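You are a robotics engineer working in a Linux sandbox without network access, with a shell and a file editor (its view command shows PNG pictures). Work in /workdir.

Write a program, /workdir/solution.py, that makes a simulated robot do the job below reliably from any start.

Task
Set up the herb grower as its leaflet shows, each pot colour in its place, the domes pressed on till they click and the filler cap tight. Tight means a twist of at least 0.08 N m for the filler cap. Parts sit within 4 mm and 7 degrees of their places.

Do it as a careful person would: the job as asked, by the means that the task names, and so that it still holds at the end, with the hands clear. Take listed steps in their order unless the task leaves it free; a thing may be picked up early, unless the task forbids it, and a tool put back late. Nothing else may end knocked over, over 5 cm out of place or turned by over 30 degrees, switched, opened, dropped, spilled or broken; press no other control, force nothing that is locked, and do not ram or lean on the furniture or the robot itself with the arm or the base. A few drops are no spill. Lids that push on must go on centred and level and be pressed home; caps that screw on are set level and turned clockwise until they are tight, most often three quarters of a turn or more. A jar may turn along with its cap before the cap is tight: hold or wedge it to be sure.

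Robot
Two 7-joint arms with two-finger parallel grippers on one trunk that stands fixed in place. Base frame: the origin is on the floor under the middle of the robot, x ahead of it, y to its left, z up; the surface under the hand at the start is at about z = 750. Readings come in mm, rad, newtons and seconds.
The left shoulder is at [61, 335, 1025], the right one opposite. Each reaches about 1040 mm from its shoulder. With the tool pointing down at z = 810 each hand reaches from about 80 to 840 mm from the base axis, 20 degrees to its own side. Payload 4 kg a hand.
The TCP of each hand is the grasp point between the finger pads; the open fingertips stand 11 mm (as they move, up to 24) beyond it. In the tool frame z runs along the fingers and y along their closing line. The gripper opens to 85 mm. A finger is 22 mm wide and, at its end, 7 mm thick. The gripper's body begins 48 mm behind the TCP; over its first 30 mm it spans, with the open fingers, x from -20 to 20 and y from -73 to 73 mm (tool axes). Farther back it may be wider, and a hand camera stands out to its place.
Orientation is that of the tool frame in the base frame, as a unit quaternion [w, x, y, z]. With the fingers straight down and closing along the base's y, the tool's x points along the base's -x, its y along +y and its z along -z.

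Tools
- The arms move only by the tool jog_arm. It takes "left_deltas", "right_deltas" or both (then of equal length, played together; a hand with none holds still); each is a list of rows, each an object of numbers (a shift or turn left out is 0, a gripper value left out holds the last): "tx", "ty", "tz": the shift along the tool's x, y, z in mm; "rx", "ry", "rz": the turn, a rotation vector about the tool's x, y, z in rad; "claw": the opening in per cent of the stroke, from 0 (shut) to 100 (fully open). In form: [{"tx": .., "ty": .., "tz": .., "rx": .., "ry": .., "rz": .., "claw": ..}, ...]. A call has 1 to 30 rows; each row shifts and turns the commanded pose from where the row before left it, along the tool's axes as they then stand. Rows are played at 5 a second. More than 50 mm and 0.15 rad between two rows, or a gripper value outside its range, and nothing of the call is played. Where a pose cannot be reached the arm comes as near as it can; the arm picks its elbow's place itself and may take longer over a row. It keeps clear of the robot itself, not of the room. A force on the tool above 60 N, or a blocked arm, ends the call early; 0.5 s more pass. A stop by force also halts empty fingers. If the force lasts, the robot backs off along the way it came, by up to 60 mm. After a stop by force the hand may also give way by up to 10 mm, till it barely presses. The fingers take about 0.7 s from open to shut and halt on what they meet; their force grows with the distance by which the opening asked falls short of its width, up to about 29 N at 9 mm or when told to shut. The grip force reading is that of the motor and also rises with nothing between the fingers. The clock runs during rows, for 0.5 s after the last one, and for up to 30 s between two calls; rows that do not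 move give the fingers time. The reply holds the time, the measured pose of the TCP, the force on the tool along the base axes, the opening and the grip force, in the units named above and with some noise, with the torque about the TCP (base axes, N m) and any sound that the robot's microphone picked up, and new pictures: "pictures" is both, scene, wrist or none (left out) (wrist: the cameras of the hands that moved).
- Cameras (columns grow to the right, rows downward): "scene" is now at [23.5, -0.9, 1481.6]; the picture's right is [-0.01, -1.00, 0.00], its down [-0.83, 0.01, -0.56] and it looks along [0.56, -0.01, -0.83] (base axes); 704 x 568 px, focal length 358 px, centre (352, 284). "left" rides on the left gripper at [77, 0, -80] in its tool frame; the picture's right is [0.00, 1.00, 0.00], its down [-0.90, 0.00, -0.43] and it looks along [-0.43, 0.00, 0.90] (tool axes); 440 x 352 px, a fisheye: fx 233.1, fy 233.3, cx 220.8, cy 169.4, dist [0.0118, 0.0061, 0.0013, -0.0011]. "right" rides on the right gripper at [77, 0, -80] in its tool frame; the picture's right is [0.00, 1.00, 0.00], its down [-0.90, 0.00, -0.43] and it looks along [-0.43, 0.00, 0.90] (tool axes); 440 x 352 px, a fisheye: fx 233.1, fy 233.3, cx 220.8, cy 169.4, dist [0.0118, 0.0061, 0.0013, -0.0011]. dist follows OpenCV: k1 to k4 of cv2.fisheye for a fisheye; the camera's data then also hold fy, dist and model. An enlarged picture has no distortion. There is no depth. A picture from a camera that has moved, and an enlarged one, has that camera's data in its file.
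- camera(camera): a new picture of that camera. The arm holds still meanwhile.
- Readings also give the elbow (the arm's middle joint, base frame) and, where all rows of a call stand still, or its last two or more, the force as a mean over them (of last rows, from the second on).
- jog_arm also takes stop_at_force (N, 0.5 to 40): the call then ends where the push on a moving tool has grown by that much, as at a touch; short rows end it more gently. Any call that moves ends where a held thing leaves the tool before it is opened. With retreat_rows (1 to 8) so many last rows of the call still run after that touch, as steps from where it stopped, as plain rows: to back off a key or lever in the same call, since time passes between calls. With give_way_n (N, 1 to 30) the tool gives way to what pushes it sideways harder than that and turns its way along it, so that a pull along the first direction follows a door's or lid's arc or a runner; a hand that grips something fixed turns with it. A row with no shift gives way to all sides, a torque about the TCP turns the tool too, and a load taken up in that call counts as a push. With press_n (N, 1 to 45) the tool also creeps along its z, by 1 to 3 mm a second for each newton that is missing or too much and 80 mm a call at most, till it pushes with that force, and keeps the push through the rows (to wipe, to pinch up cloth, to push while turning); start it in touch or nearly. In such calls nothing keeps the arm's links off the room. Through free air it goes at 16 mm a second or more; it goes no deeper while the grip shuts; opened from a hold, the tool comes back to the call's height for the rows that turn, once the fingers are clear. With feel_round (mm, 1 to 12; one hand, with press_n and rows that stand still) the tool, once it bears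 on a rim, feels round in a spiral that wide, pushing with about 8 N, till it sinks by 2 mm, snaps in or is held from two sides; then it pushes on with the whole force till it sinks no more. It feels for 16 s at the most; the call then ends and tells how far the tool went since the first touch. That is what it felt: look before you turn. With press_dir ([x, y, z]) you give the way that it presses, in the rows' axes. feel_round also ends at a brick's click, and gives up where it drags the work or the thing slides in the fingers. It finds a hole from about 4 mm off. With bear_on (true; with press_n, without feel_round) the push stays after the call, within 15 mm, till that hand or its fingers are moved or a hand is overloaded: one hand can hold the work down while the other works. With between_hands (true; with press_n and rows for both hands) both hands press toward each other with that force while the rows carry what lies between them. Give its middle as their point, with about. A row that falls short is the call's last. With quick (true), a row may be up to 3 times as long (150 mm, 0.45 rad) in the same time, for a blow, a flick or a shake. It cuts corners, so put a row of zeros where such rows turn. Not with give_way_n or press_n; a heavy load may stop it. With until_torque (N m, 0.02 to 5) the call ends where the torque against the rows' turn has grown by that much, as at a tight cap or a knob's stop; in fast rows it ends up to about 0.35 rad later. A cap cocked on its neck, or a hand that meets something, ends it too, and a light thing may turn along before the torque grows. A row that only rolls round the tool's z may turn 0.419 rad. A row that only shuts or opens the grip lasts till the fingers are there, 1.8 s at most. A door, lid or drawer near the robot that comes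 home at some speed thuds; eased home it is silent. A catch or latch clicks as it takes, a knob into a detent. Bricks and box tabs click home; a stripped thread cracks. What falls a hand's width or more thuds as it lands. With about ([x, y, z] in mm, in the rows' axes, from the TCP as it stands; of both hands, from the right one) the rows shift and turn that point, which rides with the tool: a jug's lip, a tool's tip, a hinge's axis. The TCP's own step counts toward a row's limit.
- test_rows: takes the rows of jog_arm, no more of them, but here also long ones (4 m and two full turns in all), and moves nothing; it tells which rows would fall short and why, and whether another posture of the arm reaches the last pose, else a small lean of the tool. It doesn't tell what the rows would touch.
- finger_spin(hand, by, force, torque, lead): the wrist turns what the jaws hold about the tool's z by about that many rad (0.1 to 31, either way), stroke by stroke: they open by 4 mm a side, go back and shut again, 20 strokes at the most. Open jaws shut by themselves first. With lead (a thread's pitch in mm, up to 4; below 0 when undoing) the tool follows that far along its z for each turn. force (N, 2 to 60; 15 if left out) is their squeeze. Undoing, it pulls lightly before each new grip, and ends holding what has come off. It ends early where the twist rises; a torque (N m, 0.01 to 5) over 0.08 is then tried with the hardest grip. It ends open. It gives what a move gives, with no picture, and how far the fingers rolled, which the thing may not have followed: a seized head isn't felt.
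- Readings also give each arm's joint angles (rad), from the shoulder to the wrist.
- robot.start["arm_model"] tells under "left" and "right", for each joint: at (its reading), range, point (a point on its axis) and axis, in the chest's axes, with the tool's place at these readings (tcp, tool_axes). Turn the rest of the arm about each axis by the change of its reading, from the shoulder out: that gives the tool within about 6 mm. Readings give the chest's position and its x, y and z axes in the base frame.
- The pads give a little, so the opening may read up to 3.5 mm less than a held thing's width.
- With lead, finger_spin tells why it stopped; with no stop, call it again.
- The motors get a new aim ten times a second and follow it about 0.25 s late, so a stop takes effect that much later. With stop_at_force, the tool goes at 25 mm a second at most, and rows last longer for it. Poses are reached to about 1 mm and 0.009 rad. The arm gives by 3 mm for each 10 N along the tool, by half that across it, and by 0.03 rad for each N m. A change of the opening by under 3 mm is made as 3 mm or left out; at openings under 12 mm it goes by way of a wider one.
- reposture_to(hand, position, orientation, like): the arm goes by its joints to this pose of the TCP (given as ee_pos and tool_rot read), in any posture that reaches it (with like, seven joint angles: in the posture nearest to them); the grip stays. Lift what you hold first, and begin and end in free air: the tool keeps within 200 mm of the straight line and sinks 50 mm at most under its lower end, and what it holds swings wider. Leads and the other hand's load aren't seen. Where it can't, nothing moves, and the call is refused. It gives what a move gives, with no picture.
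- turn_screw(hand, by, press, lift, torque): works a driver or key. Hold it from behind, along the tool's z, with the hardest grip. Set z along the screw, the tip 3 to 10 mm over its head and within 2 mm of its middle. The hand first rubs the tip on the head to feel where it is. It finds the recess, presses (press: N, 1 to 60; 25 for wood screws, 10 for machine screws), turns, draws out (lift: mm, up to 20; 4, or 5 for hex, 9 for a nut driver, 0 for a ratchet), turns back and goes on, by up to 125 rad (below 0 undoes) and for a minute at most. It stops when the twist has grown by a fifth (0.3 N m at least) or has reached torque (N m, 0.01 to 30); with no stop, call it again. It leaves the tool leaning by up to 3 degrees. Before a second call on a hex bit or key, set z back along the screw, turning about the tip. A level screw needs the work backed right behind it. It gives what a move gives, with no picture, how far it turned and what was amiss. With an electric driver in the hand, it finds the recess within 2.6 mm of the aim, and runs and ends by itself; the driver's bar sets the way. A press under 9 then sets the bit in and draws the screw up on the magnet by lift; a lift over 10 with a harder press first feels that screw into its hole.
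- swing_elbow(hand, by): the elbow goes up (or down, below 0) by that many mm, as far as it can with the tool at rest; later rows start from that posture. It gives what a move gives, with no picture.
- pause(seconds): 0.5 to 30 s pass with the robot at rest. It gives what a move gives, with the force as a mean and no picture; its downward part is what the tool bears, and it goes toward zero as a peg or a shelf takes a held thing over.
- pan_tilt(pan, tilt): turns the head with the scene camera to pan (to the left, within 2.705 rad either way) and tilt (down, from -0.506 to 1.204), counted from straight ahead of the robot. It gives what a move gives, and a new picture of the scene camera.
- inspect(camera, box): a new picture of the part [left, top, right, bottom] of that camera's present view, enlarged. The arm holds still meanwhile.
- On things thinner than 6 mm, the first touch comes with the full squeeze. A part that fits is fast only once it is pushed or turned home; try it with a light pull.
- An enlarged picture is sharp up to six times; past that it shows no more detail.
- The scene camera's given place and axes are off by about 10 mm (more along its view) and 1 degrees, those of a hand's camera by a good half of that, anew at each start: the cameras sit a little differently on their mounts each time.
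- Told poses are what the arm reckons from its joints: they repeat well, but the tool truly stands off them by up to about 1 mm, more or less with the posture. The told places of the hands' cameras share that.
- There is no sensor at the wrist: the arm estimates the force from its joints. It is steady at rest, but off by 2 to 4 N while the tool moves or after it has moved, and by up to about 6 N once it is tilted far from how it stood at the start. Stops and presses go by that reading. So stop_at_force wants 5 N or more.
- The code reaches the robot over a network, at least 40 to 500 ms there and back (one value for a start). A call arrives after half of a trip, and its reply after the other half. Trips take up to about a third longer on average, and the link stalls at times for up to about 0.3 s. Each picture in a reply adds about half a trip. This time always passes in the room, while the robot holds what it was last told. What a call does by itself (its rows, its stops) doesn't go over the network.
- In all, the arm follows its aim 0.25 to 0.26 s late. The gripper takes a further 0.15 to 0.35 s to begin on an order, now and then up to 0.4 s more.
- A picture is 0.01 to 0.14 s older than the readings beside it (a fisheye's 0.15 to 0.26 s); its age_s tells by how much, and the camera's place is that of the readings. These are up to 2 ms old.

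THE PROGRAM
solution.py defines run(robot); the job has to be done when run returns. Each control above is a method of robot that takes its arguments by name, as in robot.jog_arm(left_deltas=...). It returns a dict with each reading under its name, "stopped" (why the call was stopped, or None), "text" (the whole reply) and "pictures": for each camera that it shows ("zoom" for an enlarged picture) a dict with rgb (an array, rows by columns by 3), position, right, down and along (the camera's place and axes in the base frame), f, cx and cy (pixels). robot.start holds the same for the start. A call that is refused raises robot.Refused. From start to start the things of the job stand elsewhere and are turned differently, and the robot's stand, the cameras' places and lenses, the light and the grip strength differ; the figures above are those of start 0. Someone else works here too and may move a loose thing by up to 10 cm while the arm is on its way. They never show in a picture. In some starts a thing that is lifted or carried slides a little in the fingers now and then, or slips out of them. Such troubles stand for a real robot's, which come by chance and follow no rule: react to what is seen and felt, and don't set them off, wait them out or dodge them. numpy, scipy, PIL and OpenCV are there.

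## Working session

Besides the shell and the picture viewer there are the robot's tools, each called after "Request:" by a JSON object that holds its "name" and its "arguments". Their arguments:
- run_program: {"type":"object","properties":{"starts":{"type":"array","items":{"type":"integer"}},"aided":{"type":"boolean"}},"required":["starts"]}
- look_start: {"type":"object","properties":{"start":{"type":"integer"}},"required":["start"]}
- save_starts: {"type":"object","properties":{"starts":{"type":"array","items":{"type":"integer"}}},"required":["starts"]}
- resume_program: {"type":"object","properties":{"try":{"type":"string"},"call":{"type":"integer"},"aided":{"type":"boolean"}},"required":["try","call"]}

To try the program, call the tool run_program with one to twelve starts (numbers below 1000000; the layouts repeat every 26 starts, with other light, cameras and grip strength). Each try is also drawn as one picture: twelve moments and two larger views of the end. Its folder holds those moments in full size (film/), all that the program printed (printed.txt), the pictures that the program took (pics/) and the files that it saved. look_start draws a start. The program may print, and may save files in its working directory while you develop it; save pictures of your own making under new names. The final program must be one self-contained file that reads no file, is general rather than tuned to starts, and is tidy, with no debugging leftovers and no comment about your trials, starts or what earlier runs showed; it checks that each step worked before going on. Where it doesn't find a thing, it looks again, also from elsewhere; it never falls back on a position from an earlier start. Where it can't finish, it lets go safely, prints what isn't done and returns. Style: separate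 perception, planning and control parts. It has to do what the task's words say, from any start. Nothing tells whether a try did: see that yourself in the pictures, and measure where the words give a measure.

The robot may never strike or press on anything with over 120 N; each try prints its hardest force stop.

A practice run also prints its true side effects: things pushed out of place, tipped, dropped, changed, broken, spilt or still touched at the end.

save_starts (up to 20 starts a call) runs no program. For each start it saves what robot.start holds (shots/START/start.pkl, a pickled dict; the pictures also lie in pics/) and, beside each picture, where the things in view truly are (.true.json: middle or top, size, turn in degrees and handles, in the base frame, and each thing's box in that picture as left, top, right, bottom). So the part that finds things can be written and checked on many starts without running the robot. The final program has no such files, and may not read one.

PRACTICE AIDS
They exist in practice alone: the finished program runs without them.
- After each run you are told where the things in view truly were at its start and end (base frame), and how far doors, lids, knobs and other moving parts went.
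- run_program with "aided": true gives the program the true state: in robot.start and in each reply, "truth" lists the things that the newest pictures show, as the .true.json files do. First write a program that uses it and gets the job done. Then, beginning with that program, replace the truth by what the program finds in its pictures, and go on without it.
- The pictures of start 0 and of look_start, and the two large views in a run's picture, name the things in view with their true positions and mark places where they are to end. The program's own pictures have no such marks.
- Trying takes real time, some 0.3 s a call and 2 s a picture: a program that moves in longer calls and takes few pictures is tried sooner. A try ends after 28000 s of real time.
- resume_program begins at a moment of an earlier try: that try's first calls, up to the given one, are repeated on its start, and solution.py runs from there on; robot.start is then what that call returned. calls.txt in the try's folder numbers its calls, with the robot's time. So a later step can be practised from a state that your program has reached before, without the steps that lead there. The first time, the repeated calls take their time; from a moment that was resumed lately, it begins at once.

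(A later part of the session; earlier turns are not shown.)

```bash
cd /workdir; sed -n 401,790p dev/p2*.py
```

```text
        like = view.likeness(kind.colour)
        if kind.size < 100:
            like = cv2.morphologyEx(like, cv2.MORPH_CLOSE, disc(2.5 * scale))
        self.like = self._shrunk(like, 0)
        self.known = self._shrunk((~(view.blind | view.cover(covers, 2))).astype(np.float32), 0)
        self.like *= self.known

    def _shrunk(self, image, outside):
        small = cv2.resize(image, None, fx=self.shrink, fy=self.shrink, interpolation=cv2.INTER_AREA)
        return cv2.copyMakeBorder(small, *[self.border] * 4, cv2.BORDER_CONSTANT, value=outside)

    def _project(self, points):
        return (self.view.project(points) + 0.5) * self.shrink - 0.5 + self.border

    def _unproject(self, pixel, z):
        return self.view.unproject((pixel - self.border + 0.5) / self.shrink - 0.5, z)

    def _silhouette(self, pose):
        """The part's mask, and the pixel at which that mask begins."""
        marks = [self._project(patch) for patch in self.kind.patches(pose)]
        corner = np.floor(np.vstack(marks).min(0)).astype(int) - 5
        size = np.minimum(np.ceil(np.vstack(marks).max(0)).astype(int) + 6 - corner, 400)
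        mask = np.zeros(size[::-1], np.uint8)
        for mark in marks:
            fill(mask, mark - corner)
        for upper, _ in self.kind.holes:
            fill(mask, self._project(pose(upper)) - corner, 0)
        return mask, corner

    def _match(self, pose, reach):
        """Slides the silhouette by up to `reach` pixels; gives the best score and the pose there."""
        mask, corner = self._silhouette(pose)
        low = np.maximum(corner - reach, 0)
        high = np.minimum(corner + mask.shape[::-1] + reach, self.like.shape[::-1])
        if np.any(high - low < mask.shape[::-1]) or not mask.any():
            return 0.0, pose
        window = np.s_[low[1]:high[1], low[0]:high[0]]
        like, unknown = self.like[window], 1 - self.known[window]
        inner = mask.astype(np.float32)
        ring = cv2.dilate(inner, disc(4)) - inner
        scores = (cv2.matchTemplate(like + 0.5 * unknown, inner / inner.sum(), cv2.TM_CCORR)
                  - cv2.matchTemplate(like + 0.1 * unknown, ring / ring.sum(), cv2.TM_CCORR))
        _, score, _, at = cv2.minMaxLoc(scores)
        middle = np.vstack(self.kind.patches(pose)).mean(0)
        return score, pose.shifted(self._unproject(self._project(middle) + low + at - corner, middle[2]) - middle)

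    def _candidates(self, pixel, attitude):
        steps = 1 if self.kind.is_round and abs(attitude[2, 2]) > 0.9 else 24 if self.kind.is_round else 90
        for yaw in np.arange(steps) * 2 * np.pi / steps:
            pose = resting(self.kind, attitude, yaw, (0, 0), self.floor)
            middle = np.vstack(self.kind.patches(pose)).mean(0)
            yield pose.shifted(self._unproject(pixel, middle[2]) - middle)

    def _best(self, pixel, reach):
        best = (0.0, None)
        for rank, attitude in enumerate(self.kind.rests):
            _, pose = max((self._match(pose, reach) for pose in self._candidates(pixel, attitude)), key=lambda m: m[0])
            score, pose = self._match(pose, 3)
            best = max(best, (score - 0.03 * bool(rank), pose), key=lambda m: m[0])
            if best[0] > 0.85:
                break
        return best

    def find(self):
        """The parts of this kind that the view shows."""
        things = []
        count, labels, stats, _ = cv2.connectedComponentsWithStats((self.like > 0.5).astype(np.uint8))
        for label in range(1, count):
            for _ in range(3):
                pixels = np.argwhere((labels == label) & (self.like > 0.5))[:, ::-1]
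                if len(pixels) < 20:
                    break
                area = self._silhouette(next(self._candidates(pixels.mean(0), self.kind.rests[0])))[0].sum()
                if not 0.3 < len(pixels) / max(area, 1) < 5:
                    break
                reach = int(max(5, np.ptp(pixels, axis=0).max() * (0.2 if len(pixels) < 1.3 * area else 0.5)))
                score, pose = self._best(pixels.mean(0), reach)
                if score < 0.45:
                    break
                things.append(Thing(self.kind, pose, score))
                used = np.zeros(self.like.shape, np.uint8)
                for mark in self.kind.marks:
                    fill(used, self._project(pose(mark)))
                used = cv2.dilate(used, disc(1)) > 0
                self.like[used], self.known[used] = 0, 0
        return things


def colour_match(view, thing, covers):
    """How much more a part's silhouette has of the part's colour than the ring around it."""
    inner = view.cover(thing.kind.patches(thing.pose))
    inner &= ~view.cover([thing.pose(upper) for upper, _ in thing.kind.holes])
    ring = view.cover(thing.solids(), 6 * view.scale(thing.middle)) & ~view.cover(thing.solids(), 1)
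    clear = ~view.blind & ~view.cover(solids_of(covers))
    like = view.likeness(thing.colour)
    inside, around = (like[mask & clear].sum() / max(10, np.sum(mask & clear)) for mask in (inner, ring))
    return inside - 0.7 * around


def shows_sprout(view, pot):
    """Whether the bare top of a plug, with its sprout, shows in a pot."""
    spot = view.cover([pot.pose(lathe([(11, POT_FLOOR + PLUG.height + rise) for rise in (0, 6)]))])
    return view.likeness('peat')[spot].sum() > 0.22 * spot.sum() and view.likeness('green')[spot].sum() > 0.03 * spot.sum()


def orient_cap(views, pose):
    """A pose of the cap, or that pose end over end, whichever has the cap's hollow where close views show one."""
    def hollowness(pose):
        facing = [view for view in views if view.scale(pose.p) > 1.2
                  and angle_between(pose.p - view.eye().p, pose.R[:, 2]) < 72 * DEG]
        return fit(facing, Thing(CAP_HOLLOW, pose), (0.5, 0.5, 0.5, 0, 0, 0), 1.5)[1] - 0.6 if facing else 0.0

    return max(pose, pose @ Pose().moved(np.r_[0, 0, 0, Y * np.pi], CAP.middle), key=hollowness)


# ---- The tank, and the cameras' mounts as measured on it --------------------------------------

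def tank_rim(view, near, reach, yaws):
    """The tank within `reach` of a place, by the thin light line of its rim; None if it doesn't show.

    Its rim is sought at several heights, since the camera may be nearer or farther than it is told to be.
    """
    cell, best = 1.5, (0.2, None)
    steps = np.arange(-reach - 150, reach + 150, cell)
    xs, ys = np.meshgrid(near[0] + steps, near[1] + steps)
    for floor in TABLE + np.arange(-21, 22, 7 if reach < 100 else 14):
        pixels = view.project(np.stack([xs, ys, np.full_like(xs, floor + TANK_RIM)], -1))
        light = sample(np.log(view.rgb[..., 2] + 6), pixels)
        line = ramp(cv2.morphologyEx(light, cv2.MORPH_TOPHAT, disc(4)), 0.02, 0.12) * view.holds(pixels)
        line = cv2.GaussianBlur((line * sample(view.likeness('grey'), pixels)).astype(np.float32), (0, 0), 1.2)
        for yaw in yaws:
            template = np.zeros((200, 200), np.float32)
            corners = flat_pose(0, 0, 0, yaw)(plate((-73.2, 73.2), (-118.2, 118.2), 0))[[0, 1, 3, 2], :2] / cell + 100
            cv2.polylines(template, [np.round(corners).astype(np.int32)], True, 1.0)
            _, score, _, at = cv2.minMaxLoc(cv2.matchTemplate(line, template / template.sum(), cv2.TM_CCORR))
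            if score > best[0]:
                best = (score, Thing(TANK, flat_pose(xs[0, at[0] + 100], ys[at[1] + 100, 0], floor, yaw), score))
    return best[1]


def sight_tank(view, near, reach, yaws):
    """The tank as one view shows it, scored by how well its shape fits; None if it doesn't show."""
    seen = tank_rim(view, near, reach, yaws)
    if seen:
        seen.pose, seen.score = fit([view], seen, (5, 5, 10, 0.015, 0.015, 0.02), 5.0)
    return seen if seen and seen.score > 0.75 else None


def find_tank(views):
    """The tank as the best of some views from above shows it; None if none does."""
    tanks = filter(None, (sight_tank(view, view.eye().p, 260, np.arange(-30, 31, 2) * DEG) for view in views))
    tank = max(tanks, key=lambda thing: thing.score, default=None)
    return tank and Thing(TANK, flat_pose(*tank.pose.p[:2], TABLE, bearing(tank.pose.R[:, 0])))


def solve_mounts(edges, tank):
    """Sets the tank's pose and the cameras' mounts to suit its edges in some views, each a little off by itself."""
    cameras = list({e.view.camera.name: e.view.camera for e in edges}.values())
    sigma = np.r_[30, 30, 0.3, 0.05, np.tile(np.repeat([6, 0.012], 3), len(cameras)),
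                  np.tile(np.repeat([0.7, 0.0014], 3), len(edges))]

    def posed(x):
        return tank.pose.moved(np.r_[x[:3], 0, 0, x[3]], tank.pose.p)

    def misses(x):
        pose, mounts = posed(x), x[4:].reshape(-1, 6)
        return np.concatenate([e.misses(pose, mounts[cameras.index(e.view.camera)] + own)
                               for e, own in zip(edges, mounts[len(cameras):])])

    x = np.zeros(len(sigma))
    for tolerance in (100, 3, 1):
        x = robust_solve(misses, x, sigma, tolerance)
    tank.pose = posed(x)
    for camera, mount in zip(cameras, x[4:].reshape(-1, 6)):
        camera.mount = mount


def calibrate(views, tank):
    """Learns the tank's pose and the mounts of the cameras from some views; gives the views that bear them out."""
    yaws = bearing(tank.pose.R[:, 0]) + np.arange(-3, 3.1, 1.5) * DEG
    sightings = [(view, sight_tank(view, tank.middle, 40, yaws)) for view in views]
    edges = [Edges(view, TANK, seen.pose, (), 2.0) for view, seen in sightings if seen]
    for _ in range(2):
        if edges:
            solve_mounts(edges, tank)
        fits = [(view, *fit([view], tank, (3, 3, 3, 0.01, 0.01, 0.02))) for view in views if share_shown(view, tank) > 0.4]
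        edges = [Edges(view, TANK, pose, (), 2.0) for view, pose, quality in fits
                 if quality > 0.75 and length(pose(TANK.middle) - tank.middle) < 6]
    return [e.view for e in edges]


# ---- What is on the table ------------------------------------------------------------------

CELL, MAP_CORNER, MAP_SHAPE = 2.0, np.array([100.0, -900.0]), (520, 900)
SURE = 0.62                                     # the score from which a sighting is trusted
TALLEST = 330.0                                 # the height taken for what no view sees past


def overlap(a, b):
    """Whether two things would have to share the same room."""
    if RACK in (a.kind, b.kind) and (a.kind.is_round or b.kind.is_round):
        return False
    if length(a.middle - b.middle) > 0.7 * (a.kind.size + b.kind.size):
        return False
    return any(other.depth_of(np.vstack([thing.pose(thing.kind.skin)] + [s.mean(0) for s in thing.solids()])).max() > 2.2
               for thing, other in ((a, b), (b, a)))


def paint(things, grow=0):
    """A map of the table with the height of some things."""
    heights = np.full(MAP_SHAPE, TABLE, np.float32)
    for solid in sorted(solids_of(things), key=lambda solid: solid[:, 2].max()):
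        fill(heights, (solid[:, :2] - MAP_CORNER)[:, ::-1] / CELL, float(solid[:, 2].max()))
    return cv2.dilate(heights, disc(grow / CELL)) if grow else heights


class Bench:
    """What is known of the table: the grower so far, the loose parts, and the heights of all else."""

    def __init__(self, tank):
        self.tank = tank
        self.built = [tank]
        self.loose = []
        self.doubts = []                        # the sightings that a close look did not bear out
        self.clutter = np.full(MAP_SHAPE, TABLE, np.float32)

    def things(self, but=None):
        return [thing for thing in self.built + self.loose if thing is not but]

    def credit(self, thing):
        """How far a sighting is trusted: less where one came to nothing, and less far out among the other things."""
        doubts = sum(doubt.kind is thing.kind and length(doubt.middle - thing.middle) < 40 for doubt in self.doubts)
        return thing.score - 0.15 * doubts - 0.2 * ramp(abs(thing.middle[1] - self.tank.middle[1]), 560, 620)

    def parts(self, kind):
        """The loose parts of a kind; of more sightings than the kit has parts, the surest ones."""
        left = kind.count - sum(thing.kind is kind for thing in self.built)
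        seen = [thing for thing in self.loose if thing.kind is kind and self.credit(thing) > 0.42]
        return sorted(seen, key=self.credit, reverse=True)[:left]

    def sure_parts(self, kind):
        return [thing for thing in self.parts(kind) if self.credit(thing) > SURE]

    def missing(self, kind):
        """How many parts of a kind are neither mounted nor known to lie anywhere."""
        return kind.count - len(self.parts(kind)) - sum(thing.kind is kind for thing in self.built)

    def accounts_for_all(self, held):
        """Whether the place of every part is known, but for one of this kind in the hand."""
        return all(self.missing(kind) <= (kind is held) for kind in KINDS if kind is not RACK)

    def move_grower(self, old, new):
        """Slides and turns the whole grower on the table, such that one of its parts goes from one pose to another."""
        twist = np.r_[(new.p - old.p)[:2], 0, 0, 0, bearing(new.R @ old.R[0])]
        for thing in self.built:
            thing.pose = thing.pose.moved(twist, old.p)

    def track_grower(self, view, added=(), far=False):
        """Follows the grower, with some parts just added, to where a view shows it; tells whether it does show it."""
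        things = [*self.built, *added]
        base, covers = things[:2][-1], things[2:]
        thing = Thing(base.kind.seated, base.pose)
        pose, quality = fit([view], thing, (2, 2, 0, 0, 0, 0.01), 4.0, covers=covers)
        if quality <= 0.7 or far:
            reach, step = (112, 4) if far else (24, 2)
            pose, quality = seek(view, thing, reach, step, np.arange(-15, 16) * step * DEG / 2, covers)
        if quality > 0.7:
            self.move_grower(base.pose, pose)
        return quality > 0.7

    def floor(self, thing):
        """The height of what a thing stands on."""
        if thing.bottom > TABLE + TANK_RIM:
            return self.built[:2][-1].pose.p[2] + DECK_TOP
        for rack in self.parts(RACK):
            if thing.kind.is_round and rack.depth_of(np.r_[thing.middle[:2], TABLE + RACK_PLATE / 2]) > 0:
                return TABLE + RACK_PLATE
        return TABLE

    def _judge(self, views, thing, shown=0.7):
        """Fits a thing anew to the views that show it well, and scores it; None if there are none."""
        views = [view for view in views if share_shown(view, thing, self.built) > shown]
        if not views:
            return None
        pose, edges = fit_resting(views, thing, 5.0, self.built)
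        thing = Thing(thing.kind, orient_cap(views, pose) if thing.kind is CAP else pose)
        beside = [other for other in self.built if other.top > thing.middle[2]]
        colour = np.mean([colour_match(view, thing, beside) for view in views])
        thing.score = (edges + colour) / 2 - 0.06 * (abs(thing.pose.R[2] - thing.kind.rests[0][2]).max() > 0.3)
        return thing

    def _recheck(self, views, thing):
        """A known thing as some views show it now; a glimpse at the border only tells that it is still there."""
        seen = self._judge(views, thing)
        central = any(view.holds(view.project(thing.middle), 0.2 * view.shape[0]) for view in views)
        return seen if seen and (central or seen.score < 0.4) else thing

    def notice(self, views):
        """Brings the loose things up to date with what some views show."""
        covers = solids_of(self.built)
        for kind in KINDS:
            if sum(thing.kind is kind for thing in self.built) == kind.count:
                continue
            sightings = [self._recheck(views, thing) for thing in self.loose if thing.kind is kind]
            for view in views:
                for thing in Finder(view, kind, TABLE, covers).find():
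                    if not any(other.score > 0.7 and length(thing.middle - other.middle) < 8 for other in sightings):
                        thing.pose = thing.pose.shifted(Z * (self.floor(thing) - TABLE))
                        sightings += filter(None, [self._judge(views, thing)])
            others = [thing for thing in self.loose if thing.kind is not kind]
            self.loose = []
            for thing in sorted(others + sightings, key=lambda thing: -thing.score):
                if thing.score > 0.5 and thing.middle[0] > 260 and not any(overlap(thing, other) for other in self.things()):
                    self.loose.append(thing)
        self.clutter[paint(self.sure_things(), 12) > TABLE] = TABLE

    def spot_on_deck(self, views, kind):
        """A part, roughly placed, where views of the deck show its colour and no mounted part accounts for that."""
        places = self.built[1].pose(box(np.arange(-80, 81, 4), np.arange(-124, 125, 4), DECK_TOP + np.arange(0, 41, 5)))
        alike, votes = solids_of(thing for thing in self.built if thing.kind is kind), []
        for view in views:
            scale = view.scale(places.mean(0))
            like = view.likeness(Thing(kind, Pose(places[0])).colour) * ~view.cover(alike, 3 * scale)
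            votes.append(sample(cv2.GaussianBlur(like, (0, 0), 6 * scale), view.project(places)[None])[0])
        votes = np.mean(votes, axis=0)
        return Thing(kind, Pose(places[votes.argmax()] - kind.middle)) if votes.max() > 0.4 else None

    def _rests_near(self, thing):
        """The ways for a round part to rest flat on what is under it that are near to its pose."""
        axis, floor = thing.pose.R[:, 2], self.floor(thing)
        return [Thing(thing.kind, resting(thing.kind, rest, bearing(axis), thing.middle, floor))
                for rest in thing.kind.rests[:2] + [turn(Y * np.pi)]
                if abs(angle_between(axis, Z) - angle_between(rest[:, 2], Z)) < 15 * DEG and thing.bottom < floor + 10]

    def _is_propped(self, thing):
        """Whether something known touches a part from the side or from below, so that it may well be askew."""
        points = thing.pose(thing.kind.skin)
        touched = any(-3 < other.depth_of(points).max() < 4 for other in self.things() if other.kind is not thing.kind
                      or length(other.middle - thing.middle) > 20)
        return touched and thing.bottom > TABLE - 3

    def study(self, views, thing):
        """Replaces a round part by what views from several sides show of it; gives None if they don't bear it out."""
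        kind, options = thing.kind, []
        self.loose = [other for other in self.loose if other is not thing]
        free = [Thing(kind, pose) for pose in fit_free(views, thing, self.built)]
        flat = [rest for guess in free + [thing] for rest in self._rests_near(guess)]
        askew = [guess for guess in free if self._is_propped(guess) or abs(guess.bottom - TABLE) < 3]
        for guess in flat + askew:
            seen = self._judge(views, guess, 0.4)
            if seen and not any(length(seen.middle - other.middle) < 15 for other in self.built):
                options.append((seen.score - (0 if guess in flat else 0.04 if self._is_propped(guess) else 0.12), seen))
        merit, seen = max(options, key=lambda option: option[0], default=(0, None))
        if merit < SURE - 0.04:
            self.doubts.append(thing)
            return None
        self.loose = [other for other in self.loose if other.score > 0.8 and other.kind is not kind
                      or not overlap(seen, other)] + [seen]
        return seen

    def sure_things(self):
        return self.built + [thing for kind in KINDS for thing in self.sure_parts(kind)]

    def carve(self, views):
        """Maps the unknown things: they stand where no view sees the table, as high as no view sees past them."""
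        known = solids_of(self.sure_things())
        cells = np.stack(np.meshgrid(*(np.arange(1, n, 2) for n in MAP_SHAPE), indexing='ij'), -1) * CELL + MAP_CORNER
        heights, seen = np.full(cells.shape[:2], TALLEST, np.float32), np.zeros(cells.shape[:2], bool)
        for view in views:
            other = ~((view.likeness('wood') > 0.4) | view.cover(known, 5))
            other = cv2.morphologyEx(other.astype(np.uint8), cv2.MORPH_OPEN, disc(2))
            other = cv2.morphologyEx(other, cv2.MORPH_CLOSE, disc(10)).astype(np.float32)
            blind = view.blind.astype(np.float32)
            for height in (0, 160, 200, 240, 280):
                pixels = view.project(np.dstack([cells, np.full(heights.shape, TABLE + max(height, 4))]))
                shown = view.holds(pixels) & (sample(blind, pixels) < 0.5)
                heights[shown & (sample(other, pixels) < 0.5) & (heights > height)] = height
                seen |= shown & (height == 0)
        table = np.zeros(heights.shape, np.uint8)
        fill(table, np.argwhere(cv2.erode((heights == 0).astype(np.uint8), disc(4)))[:, ::-1])
        heights[~(seen & (table > 0)) & (cells[..., 0] < self.tank.middle[0] + 200)] = 0
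        heights = cv2.morphologyEx(heights, cv2.MORPH_OPEN, disc(1))
        self.clutter = TABLE + cv2.resize(heights, MAP_SHAPE[::-1], interpolation=cv2.INTER_NEAREST)
```

```bash
cd /workdir; cat dev/p3*.py
```

```text
# ======================================================================================
# Planning
# ======================================================================================

SHOULDER = np.array([60.0, 330.0, 1025.0])      # the left one; the right arm is the left one's mirror image
UPPER_ARM, FOREARM, WRIST_TO_TCP = 420.8, 314.4, 309.5
JOINT_LIMITS = np.array([3.05, 2.2, 3.05, 2.53, 3.05, 2.04, 3.05])
DOWN = np.diag([1.0, -1.0, -1.0])
TILTS = np.arange(-60, 61, 5) * DEG
CRAMPED = 30.0                                  # the cost of reaching into room that no view has shown to be free


def pointing(yaw, tilt=0.0):
    """A tool orientation with the camera toward `yaw`, and the fingers swung from straight down toward it."""
    return turn(Z * yaw) @ turn(-Y * tilt) @ DOWN


def posture(side, pose):
    """The joint angles for a tool pose with the elbow up and a little out, and the wrist's place from the shoulder."""
    mirror = np.array([1, side, 1])
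    R = pose.R * mirror * mirror[:, None]
    wrist = pose.p * mirror - WRIST_TO_TCP * R[:, 2] - SHOULDER
    span, line = min(length(wrist), UPPER_ARM + FOREARM - 1), unit(wrist)
    along = (span ** 2 + UPPER_ARM ** 2 - FOREARM ** 2) / (2 * span)
    up = turn(-line * 20 * DEG) @ unit(Z - line * line[2])
    elbow = line * along + up * np.sqrt(max(0.0, UPPER_ARM ** 2 - along ** 2))
    q1, q2 = -bearing(elbow), angle_between(elbow, Z)
    upper = turn(-Z * q1) @ turn(Y * q2)
    forearm = upper.T @ (line * span - elbow)
    q3, q4 = bearing(forearm), angle_between(forearm, Z)
    rest = (upper @ turn(Z * q3) @ turn(Y * q4)).T @ R @ np.diag([-1, -1, 1])
    return np.array([q1, q2, q3, q4, bearing(rest[:, 2]), angle_between(rest[:, 2], Z),
                     np.arctan2(rest[2, 1], -rest[2, 0])]), wrist


def strain(side, pose):
    """How awkward a tool pose is for an arm; infinite out of its reach."""
    joints, wrist = posture(side, pose)
    span, spare = length(wrist), (JOINT_LIMITS - abs(joints))[[1, 3, 5, 6]]
    if span > 712 or spare.min() < 0.08 or wrist[0] < 90:
        return np.inf
    return float(1.5 * ramp(span, 660, 712) + ramp(spare, 0.5, 0.08).sum() + ramp(wrist[0], 220, 90)
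                 + 0.6 * ramp(abs(joints[4]), 1.2, 2.4) + 0.6 * ramp(joints[5], 0.5, 0.1)
                 + 0.1 * abs(joints[6]) + ramp(-wrist[1], 200, 700))


class Relief:
    """The heights of what the hand has to keep clear of."""

    def __init__(self, bench, but=None):
        self._things = paint(bench.things(but))
        self._all = np.maximum(self._things, bench.clutter)
        self._grown = {}

    def depth(self, points, margin, clutter=True):
        """How far some points have to rise to be above all that is within `margin` of them sideways."""
        if (margin, clutter) not in self._grown:
            self._grown[margin, clutter] = cv2.dilate(self._all if clutter else self._things, disc(margin / CELL))
        cells = np.clip(np.round((points[:, :2] - MAP_CORNER) / CELL).astype(int), 0, np.array(MAP_SHAPE) - 1)
        return float((self._grown[margin, clutter][cells[:, 0], cells[:, 1]] - points[:, 2]).max())

    def crowding(self, points):
        """The cost of the hand's being this near to things; infinite where it would touch a known one."""
        if self.depth(points, 2, clutter=False) > 0:
            return np.inf
        return float(sum(weight * ramp(self.depth(points, margin), 0, 6)
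                         for margin, weight in ((2, CRAMPED), (6, 2), (14, 0.7))))


# ---- Grasps ----------------------------------------------------------------------------

def stances(thing, grip):
    """The yaws of the tool that suit a grip, each with the point that the fingers then go to."""
    point, axis = thing.pose(grip.point), thing.pose.R[:, 2]
    if grip.axis is None and abs(axis[2]) > 0.99:
        return [(yaw, point) for yaw in np.arange(0, 360, 15) * DEG]
    closing = np.cross(axis, Z) if grip.axis is None else thing.pose.R @ grip.axis
    if abs(closing[2]) > 0.4:
        return []
    play = plate((-10 * DEG, 0, 10 * DEG), (-6, 0, 6), 0) if grip.axis is Z else np.zeros((1, 3))
    return [(bearing(closing) + quarter + askew, point + aside * unit(np.cross(closing, Z)))
            for quarter in (-np.pi / 2, np.pi / 2) for askew, aside, _ in play]


def grasps(thing, grips):
    """The tool poses at which a part can be taken where it lies, each with its grip."""
    for grip in grips:
        height = thing.pose(grip.point)[2]
        lowest = max(height - grip.depth, thing.bottom + 1.5)
        for yaw, point in stances(thing, grip) if height > thing.middle[2] - 13 else ():
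            for tilt in TILTS:
                R = pointing(yaw, tilt)
                tip = point + 10 * R[:, 2]
                tip[2] = lowest + 11 * abs(np.sin(tilt))
                yield grip, Pose(tip - tip_reach(grip.width) * R[:, 2], R)


def sight_cost(tool, kind, tip):
    """The cost of a held part's tip being hard to see: behind the fingers, out of the picture, or seen end on."""
    eye = tool @ CAMERA
    _, down, ahead = eye.inverse()(tip)
    below = np.arctan2(down, ahead)
    return float(6 * ramp(below, 18 * DEG, 28 * DEG) + 4 * ramp(-below, 26 * DEG, 40 * DEG)
                 + (kind.height / 110) ** 4 * ramp(angle_between(eye.p - tip, Z), 20 * DEG, 8 * DEG))


def hides_mouth(tool, seat):
    """Whether a part, held as by the tool at its seat, hides the seat's mouth even when it is drawn well back."""
    by = Z * (seat.entry + 25) - 45 * unit(tool.R[:, 0] * (1, 1, 0))
    eye, corners = tool.shifted(by) @ CAMERA, seat.mouth_corners
    _, down, ahead = eye.inverse()(corners).T
    return np.all((abs(down) > 1.2 * ahead) | Thing(seat.kind, seat.pose.shifted(by)).hides(eye.p, corners))


def lean(tool):
    return angle_between(tool.R[:, 2], -Z)


def spin(side, tool):
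    """How far the hand is turned about its fingers from having its camera on the side away from the shoulder."""
    camera = turn_onto(tool.R[:, 2], -Z) @ tool.R[:, 0]
    return wrap(bearing(camera) - bearing(tool.p - SHOULDER * (1, side, 1)))


class Plan:
    """How one hand takes a part and brings it to a seat."""

    def __init__(self, side, grip, pick, gap, origin, seat, symmetry, drop, cost):
        self.side, self.grip, self.pick, self.seat = side, grip, pick, seat
        self.origin = origin                    # the pose in which the part lies
        self.gap = gap                          # the opening on the way down to the part
        self.symmetry = symmetry                # which of the part's equivalent poses it ends in
        self.drop = drop                        # how far above its seat it is let go
        self.cost = cost


RELEASE = 11.0                                  # how much wider than a part the fingers open to leave it


def plan_picks(thing, grips, relief, sides=(1, -1), failed=()):
    """The ways to take a part, as (cost, side, grip, tool pose, opening), the best first."""
    picks = []
    for grip, tool in grasps(thing, grips):
        strains = {side: strain(side, tool) for side in sides}
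        if min(strains.values()) == np.inf:
            continue
        gaps = [min(STROKE, grip.width + spare) for spare in (26, 12)]
        crowding, gap = min((relief.crowding(tool(hand_skin(gap, grip.width))) + extra, gap)
                            for gap, extra in zip(gaps, (0, 0.4)))
        for side in sides:
            if crowding + strains[side] < np.inf:
                cost = (strains[side] + strain(side, tool.shifted(Z * 90))) / 2 + crowding
                off_middle = abs(tool.R[:, 0] @ (thing.pose(grip.point) - thing.middle))
                cost += 3 * sum(side == plan.side and length(tool.p - plan.pick.p) < 25
                                and length(turn_vector(tool.R @ plan.pick.R.T)) < 35 * DEG for plan in failed)
                picks.append((cost + 1.2 * lean(tool) + off_middle / 60, side, grip, tool, gap))
    return sorted((pick for pick in picks if pick[0] < np.inf), key=lambda pick: pick[0])


def placing_cost(side, grip, tool, seat, relief):
    """The cost of bringing a part to its seat with the tool ending thus, and the height to let it go at."""
    hover = tool.shifted(Z * (seat.entry + 25))
    cost = (strain(side, tool) + strain(side, hover)) / 2
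    if cost == np.inf or seat.push and (not grip.firm or seat.kind is CAP and lean(tool) > 3 * DEG):
        return np.inf, 0.0
    points = tool(hand_skin(grip.width + RELEASE, grip.width))
    drop = max(0.0, relief.depth(points, 2, clutter=False) + (1.5 if seat.drop else 0.01))
    if drop > seat.drop + 0.5:
        return np.inf, 0.0
    if seat.carrier:
        cost += sight_cost(tool, seat.kind, seat.pose.p) + 2.5 * hides_mouth(tool, seat)
    return cost + relief.crowding(points + Z * drop) + 0.03 * drop, drop


def plan_move(thing, seat, picks, relief):
    """The best of some picks from which a part can be brought to a seat; None if there is none."""
    best, placings = None, {}
    for pick_cost, side, grip, pick, gap in picks:
        if best and pick_cost >= best.cost:
            break
        hold = thing.pose.inverse() @ pick
        for symmetry in thing.kind.symmetries:
            tool = seat.pose @ symmetry @ hold
            if lean(tool) > 66 * DEG:
                continue
            key = (side, grip, tuple(np.round(tool.p)), tuple(np.round(tool.R, 1).flat))
            if key not in placings:
                placings[key] = placing_cost(side, grip, tool, seat, relief)
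            cost, drop = placings[key]
            cost += pick_cost + 0.6 * lean(tool) + 0.1 * abs(spin(side, tool) - spin(side, pick))
            if cost < (best.cost if best else np.inf):
                best = Plan(side, grip, pick, gap, thing.pose, seat, symmetry, drop, cost)
    return best


def free_spots(thing, attitude, relief, middle_y):
    """Roomy poses on the near part of the table to put a part down in, the handiest first."""
    kind, spots = thing.kind, []
    for yaw in [0.0] if kind.is_round and attitude[2, 2] > 0.9 else np.arange(0, 360, 30) * DEG:
        for x in np.arange(380, 701, 40):
            for y in np.arange(-400, 401, 40) + middle_y:
                pose = resting(kind, attitude, yaw, (x, y), TABLE)
                points = pose(kind.skin) * (1, 1, 0) + Z * (TABLE + 1)
                if points[:, 0].min() > 340 and abs(points[:, 1] - middle_y).max() < 440 and relief.depth(points, 14) < 0:
                    spots.append((length(thing.middle[:2] - (x, y)) + 250 * (relief.depth(points, 40) > 0), pose))
    return [pose for _, pose in sorted(spots, key=lambda spot: spot[0])]


def plan_detour(thing, attitude, seat, picks, relief, middle_y):
    """The best way to put a part down in an attitude, for a second grasp to take it on: its total cost, and its plan."""
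    best, tried = (np.inf, None), []
    for pose in free_spots(thing, attitude, relief, middle_y):
        if any(length(pose.p - other.p) < 110 and np.allclose(pose.R, other.R) for other in tried):
            continue
        tried.append(pose)
        first = plan_move(thing, Seat(thing.kind, None, pose, drop=0 if attitude is thing.kind.rests[0] else 15),
                          picks, relief)
        if first:
            moved = Thing(thing.kind, pose)
            second = plan_move(moved, seat, plan_picks(moved, moved.kind.grips, relief), relief)
            best = min(best, (first.cost / 2 + (second.cost if second else 15) + 1, first), key=lambda way: way[0])
        if best[0] < 3 + len(tried) * (0.7 if thing.kind.is_round else 0.1) or len(tried) > (70 if best[1] else 24):
            break
    return best


def plan_part(thing, seat, bench, put_down_before, failed, sides=(1, -1)):
    """A plan that brings a part to its seat, or else to a spot where it lies better; None if there is none."""
    kind, relief, best = thing.kind, Relief(bench, but=thing), (np.inf, None)
    for grips in (kind.grips, kind.spare_grips):
        picks = plan_picks(thing, grips, Relief(bench), sides, failed)
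        direct = plan_move(thing, seat, picks, relief)
        if direct and direct.cost < (CRAMPED if put_down_before else 4.5):
            return direct
        if direct and direct.cost < best[0]:
            best = direct.cost, direct
        for attitude in kind.rests[:2]:
            if picks and picks[0][0] / 2 + 2 < best[0]:
                best = min(best, plan_detour(thing, attitude, seat, picks, relief, bench.tank.middle[1]),
                           key=lambda way: way[0])
            if best[0] < 9:
                return best[1]
    return best[1]


# ---- Routes ----------------------------------------------------------------------------

CRUISE = TABLE + 95                             # an empty hand keeps above any part, known or not


def turned_between(side, start, goal, share):
    """The orientation part way between two tool poses, such that the wrist never turns the wrong way round."""
    swings = [turn_onto(-Z, pose.R[:, 2]) for pose in (start, goal)]
    yaws = [spin(side, pose) + bearing(pose.p - SHOULDER * (1, side, 1)) for pose in (start, goal)]
    swing = turn((1 - share) * turn_vector(swings[0]) + share * turn_vector(swings[1]))
    return swing @ pointing((1 - share) * yaws[0] + share * yaws[1])


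def track(side, start, goal, vias):
    """Tool poses from start to goal by way of some places; the tool turns on the longest leg."""
    corners = [start.p[:2], *vias, goal.p[:2]]
    legs = [length(b - a) for a, b in zip(corners, corners[1:])]
    turning = abs(spin(side, goal) - spin(side, start)) + angle_between(start.R[:, 2], goal.R[:, 2])
    poses, longest = [start], int(np.argmax(legs))
    for index, (a, b) in enumerate(zip(corners, corners[1:])):
        steps = int(np.ceil(max(legs[index] / 20, turning / 0.15 if index == longest else 0, 0.1)))
        for share in np.arange(1, steps + 1) / steps:
            R = turned_between(side, start, goal, share if index == longest else float(index > longest))
            poses.append(Pose((*(a + share * (b - a)), 0), R))
    return poses


def arch(heights):
    """The lowest course over some heights that rises and falls only once, and not too steeply."""
    steps = abs(np.arange(len(heights)) - np.arange(len(heights))[:, None])
    heights = (heights - 30 * np.maximum(steps - 1, 0)).max(1)
    return np.minimum(np.maximum.accumulate(heights), np.maximum.accumulate(heights[::-1])[::-1])


def plan_route(side, start, goal, points, relief, low=False):
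    """Tool poses that lead up, across and down, with the points of the hand and its load clear of everything.

    A low route follows what is on the table, so that a load has not far to fall.
    """
    routes = []
    for limit in (np.inf, 680, 560):
        vias = [np.array([limit, end.p[1]]) for end in (start, goal) if end.p[0] > limit + 20]
        if limit < np.inf and not vias:
            continue
        poses = track(side, start, goal, vias)
        needed = 20 + np.array([pose.p[2] + relief.depth(pose(points), 14, clutter=min(
            length((pose.p - end.p)[:2]) for end in (start, goal)) > 30) for pose in poses])
        if low:
            heights = arch(np.r_[start.p[2], needed, goal.p[2]])[1:-1]
        else:
            cruise = CRUISE - min((points @ pose.R[2]).min() for pose in poses) if len(poses) > 4 else 0
            heights = np.linspace(*(max(end.p[2], cruise, *needed) for end in (start, goal)), len(poses))
        poses = [Pose((*pose.p[:2], z), pose.R) for pose, z in zip(poses, heights)]
        cost = heights.mean() + 3 * len(poses) + 100 * sum(strain(side, pose) == np.inf for pose in poses)
        routes.append((cost, poses + [goal]))
    return min(routes, key=lambda route: route[0])[1]


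def hover_pose(goal, load, seat, points, relief):
    """A tool pose over a seat, drawn back from the camera's side until the seat shows past the held part."""
    width = np.ptp(seat.mouth_corners, axis=0).max()
    mouth = seat.pose.p + lathe([(min(20, width / 2), seat.entry)], sides=12)
    back = -unit(goal.R[:, 0] * (1, 1, 0))
    for shift in (0, 15, 30, 45):
        rise = max(relief.depth(goal(points) + back * share * shift, 4) for share in (0, 0.5, 1))
        by = Z * max(seat.entry + 25, rise + 14) + back * shift
        if Thing(load.kind, load.pose.shifted(by)).hides((goal.shifted(by) @ CAMERA).p, mouth).mean() < 0.45:
            break
    return goal.shifted(by)


def offsets(goal, radius):
    """Level shifts of this length all round a goal, first those along the line of sight, which is judged worst."""
    ahead = radius * unit(goal.R[:, 0] * (1, 1, 0))
    angles = np.linspace(0, np.pi, int(np.ceil(1.7 * radius)), endpoint=False)
    return [sign * turn(Z * angle) @ ahead for angle in angles for sign in (-1, 1)] or [ahead]


def viewpoint(R, point, distance):
    """The tool pose of this orientation whose camera has a point straight ahead at this distance."""
    return Pose(point - R @ CAMERA((0, 0, distance)), R)


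def plan_view(side, point, wanted, distance, bench, taken=()):
    """A safe tool pose in reach from which a point is in plain sight, in an orientation near the wanted one.

    It sees the point from another side than the views already taken.
    """
    relief, options = Relief(bench), []
    ring = point + lathe([(12, -8), (12, 12)], sides=6)
    covers = [thing for thing in bench.things() if 30 < length(thing.middle - point) < 200 and thing.top > point[2]]
    for R in [wanted] + [pointing(yaw * DEG, tilt * DEG) for yaw in range(0, 360, 30) for tilt in (0, 12, 25, 40, 55)]:
        pose = viewpoint(R, point, distance)
        rise = max(0.0, relief.depth(pose(hand_skin(STROKE, STROKE)), 14) + 20)
        pose = pose.shifted(Z * rise)
        cost = strain(side, pose) + length(turn_vector(R @ wanted.T)) + rise / 40
        if cost < np.inf:
            eye = (pose @ CAMERA).p
            hidden = np.any([thing.hides(eye, ring) for thing in covers] + [np.zeros(len(ring))], axis=0).mean()
            cost += sum(4 * ramp(angle_between(eye - point, view.eye().p - point), 40 * DEG, 10 * DEG) for view in taken)
            options.append((cost + 6 * hidden + 3 * ramp(angle_between(eye - point, Z), 35 * DEG, 70 * DEG), pose))
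    return min(options, key=lambda option: option[0], default=(0, None))[1]
```

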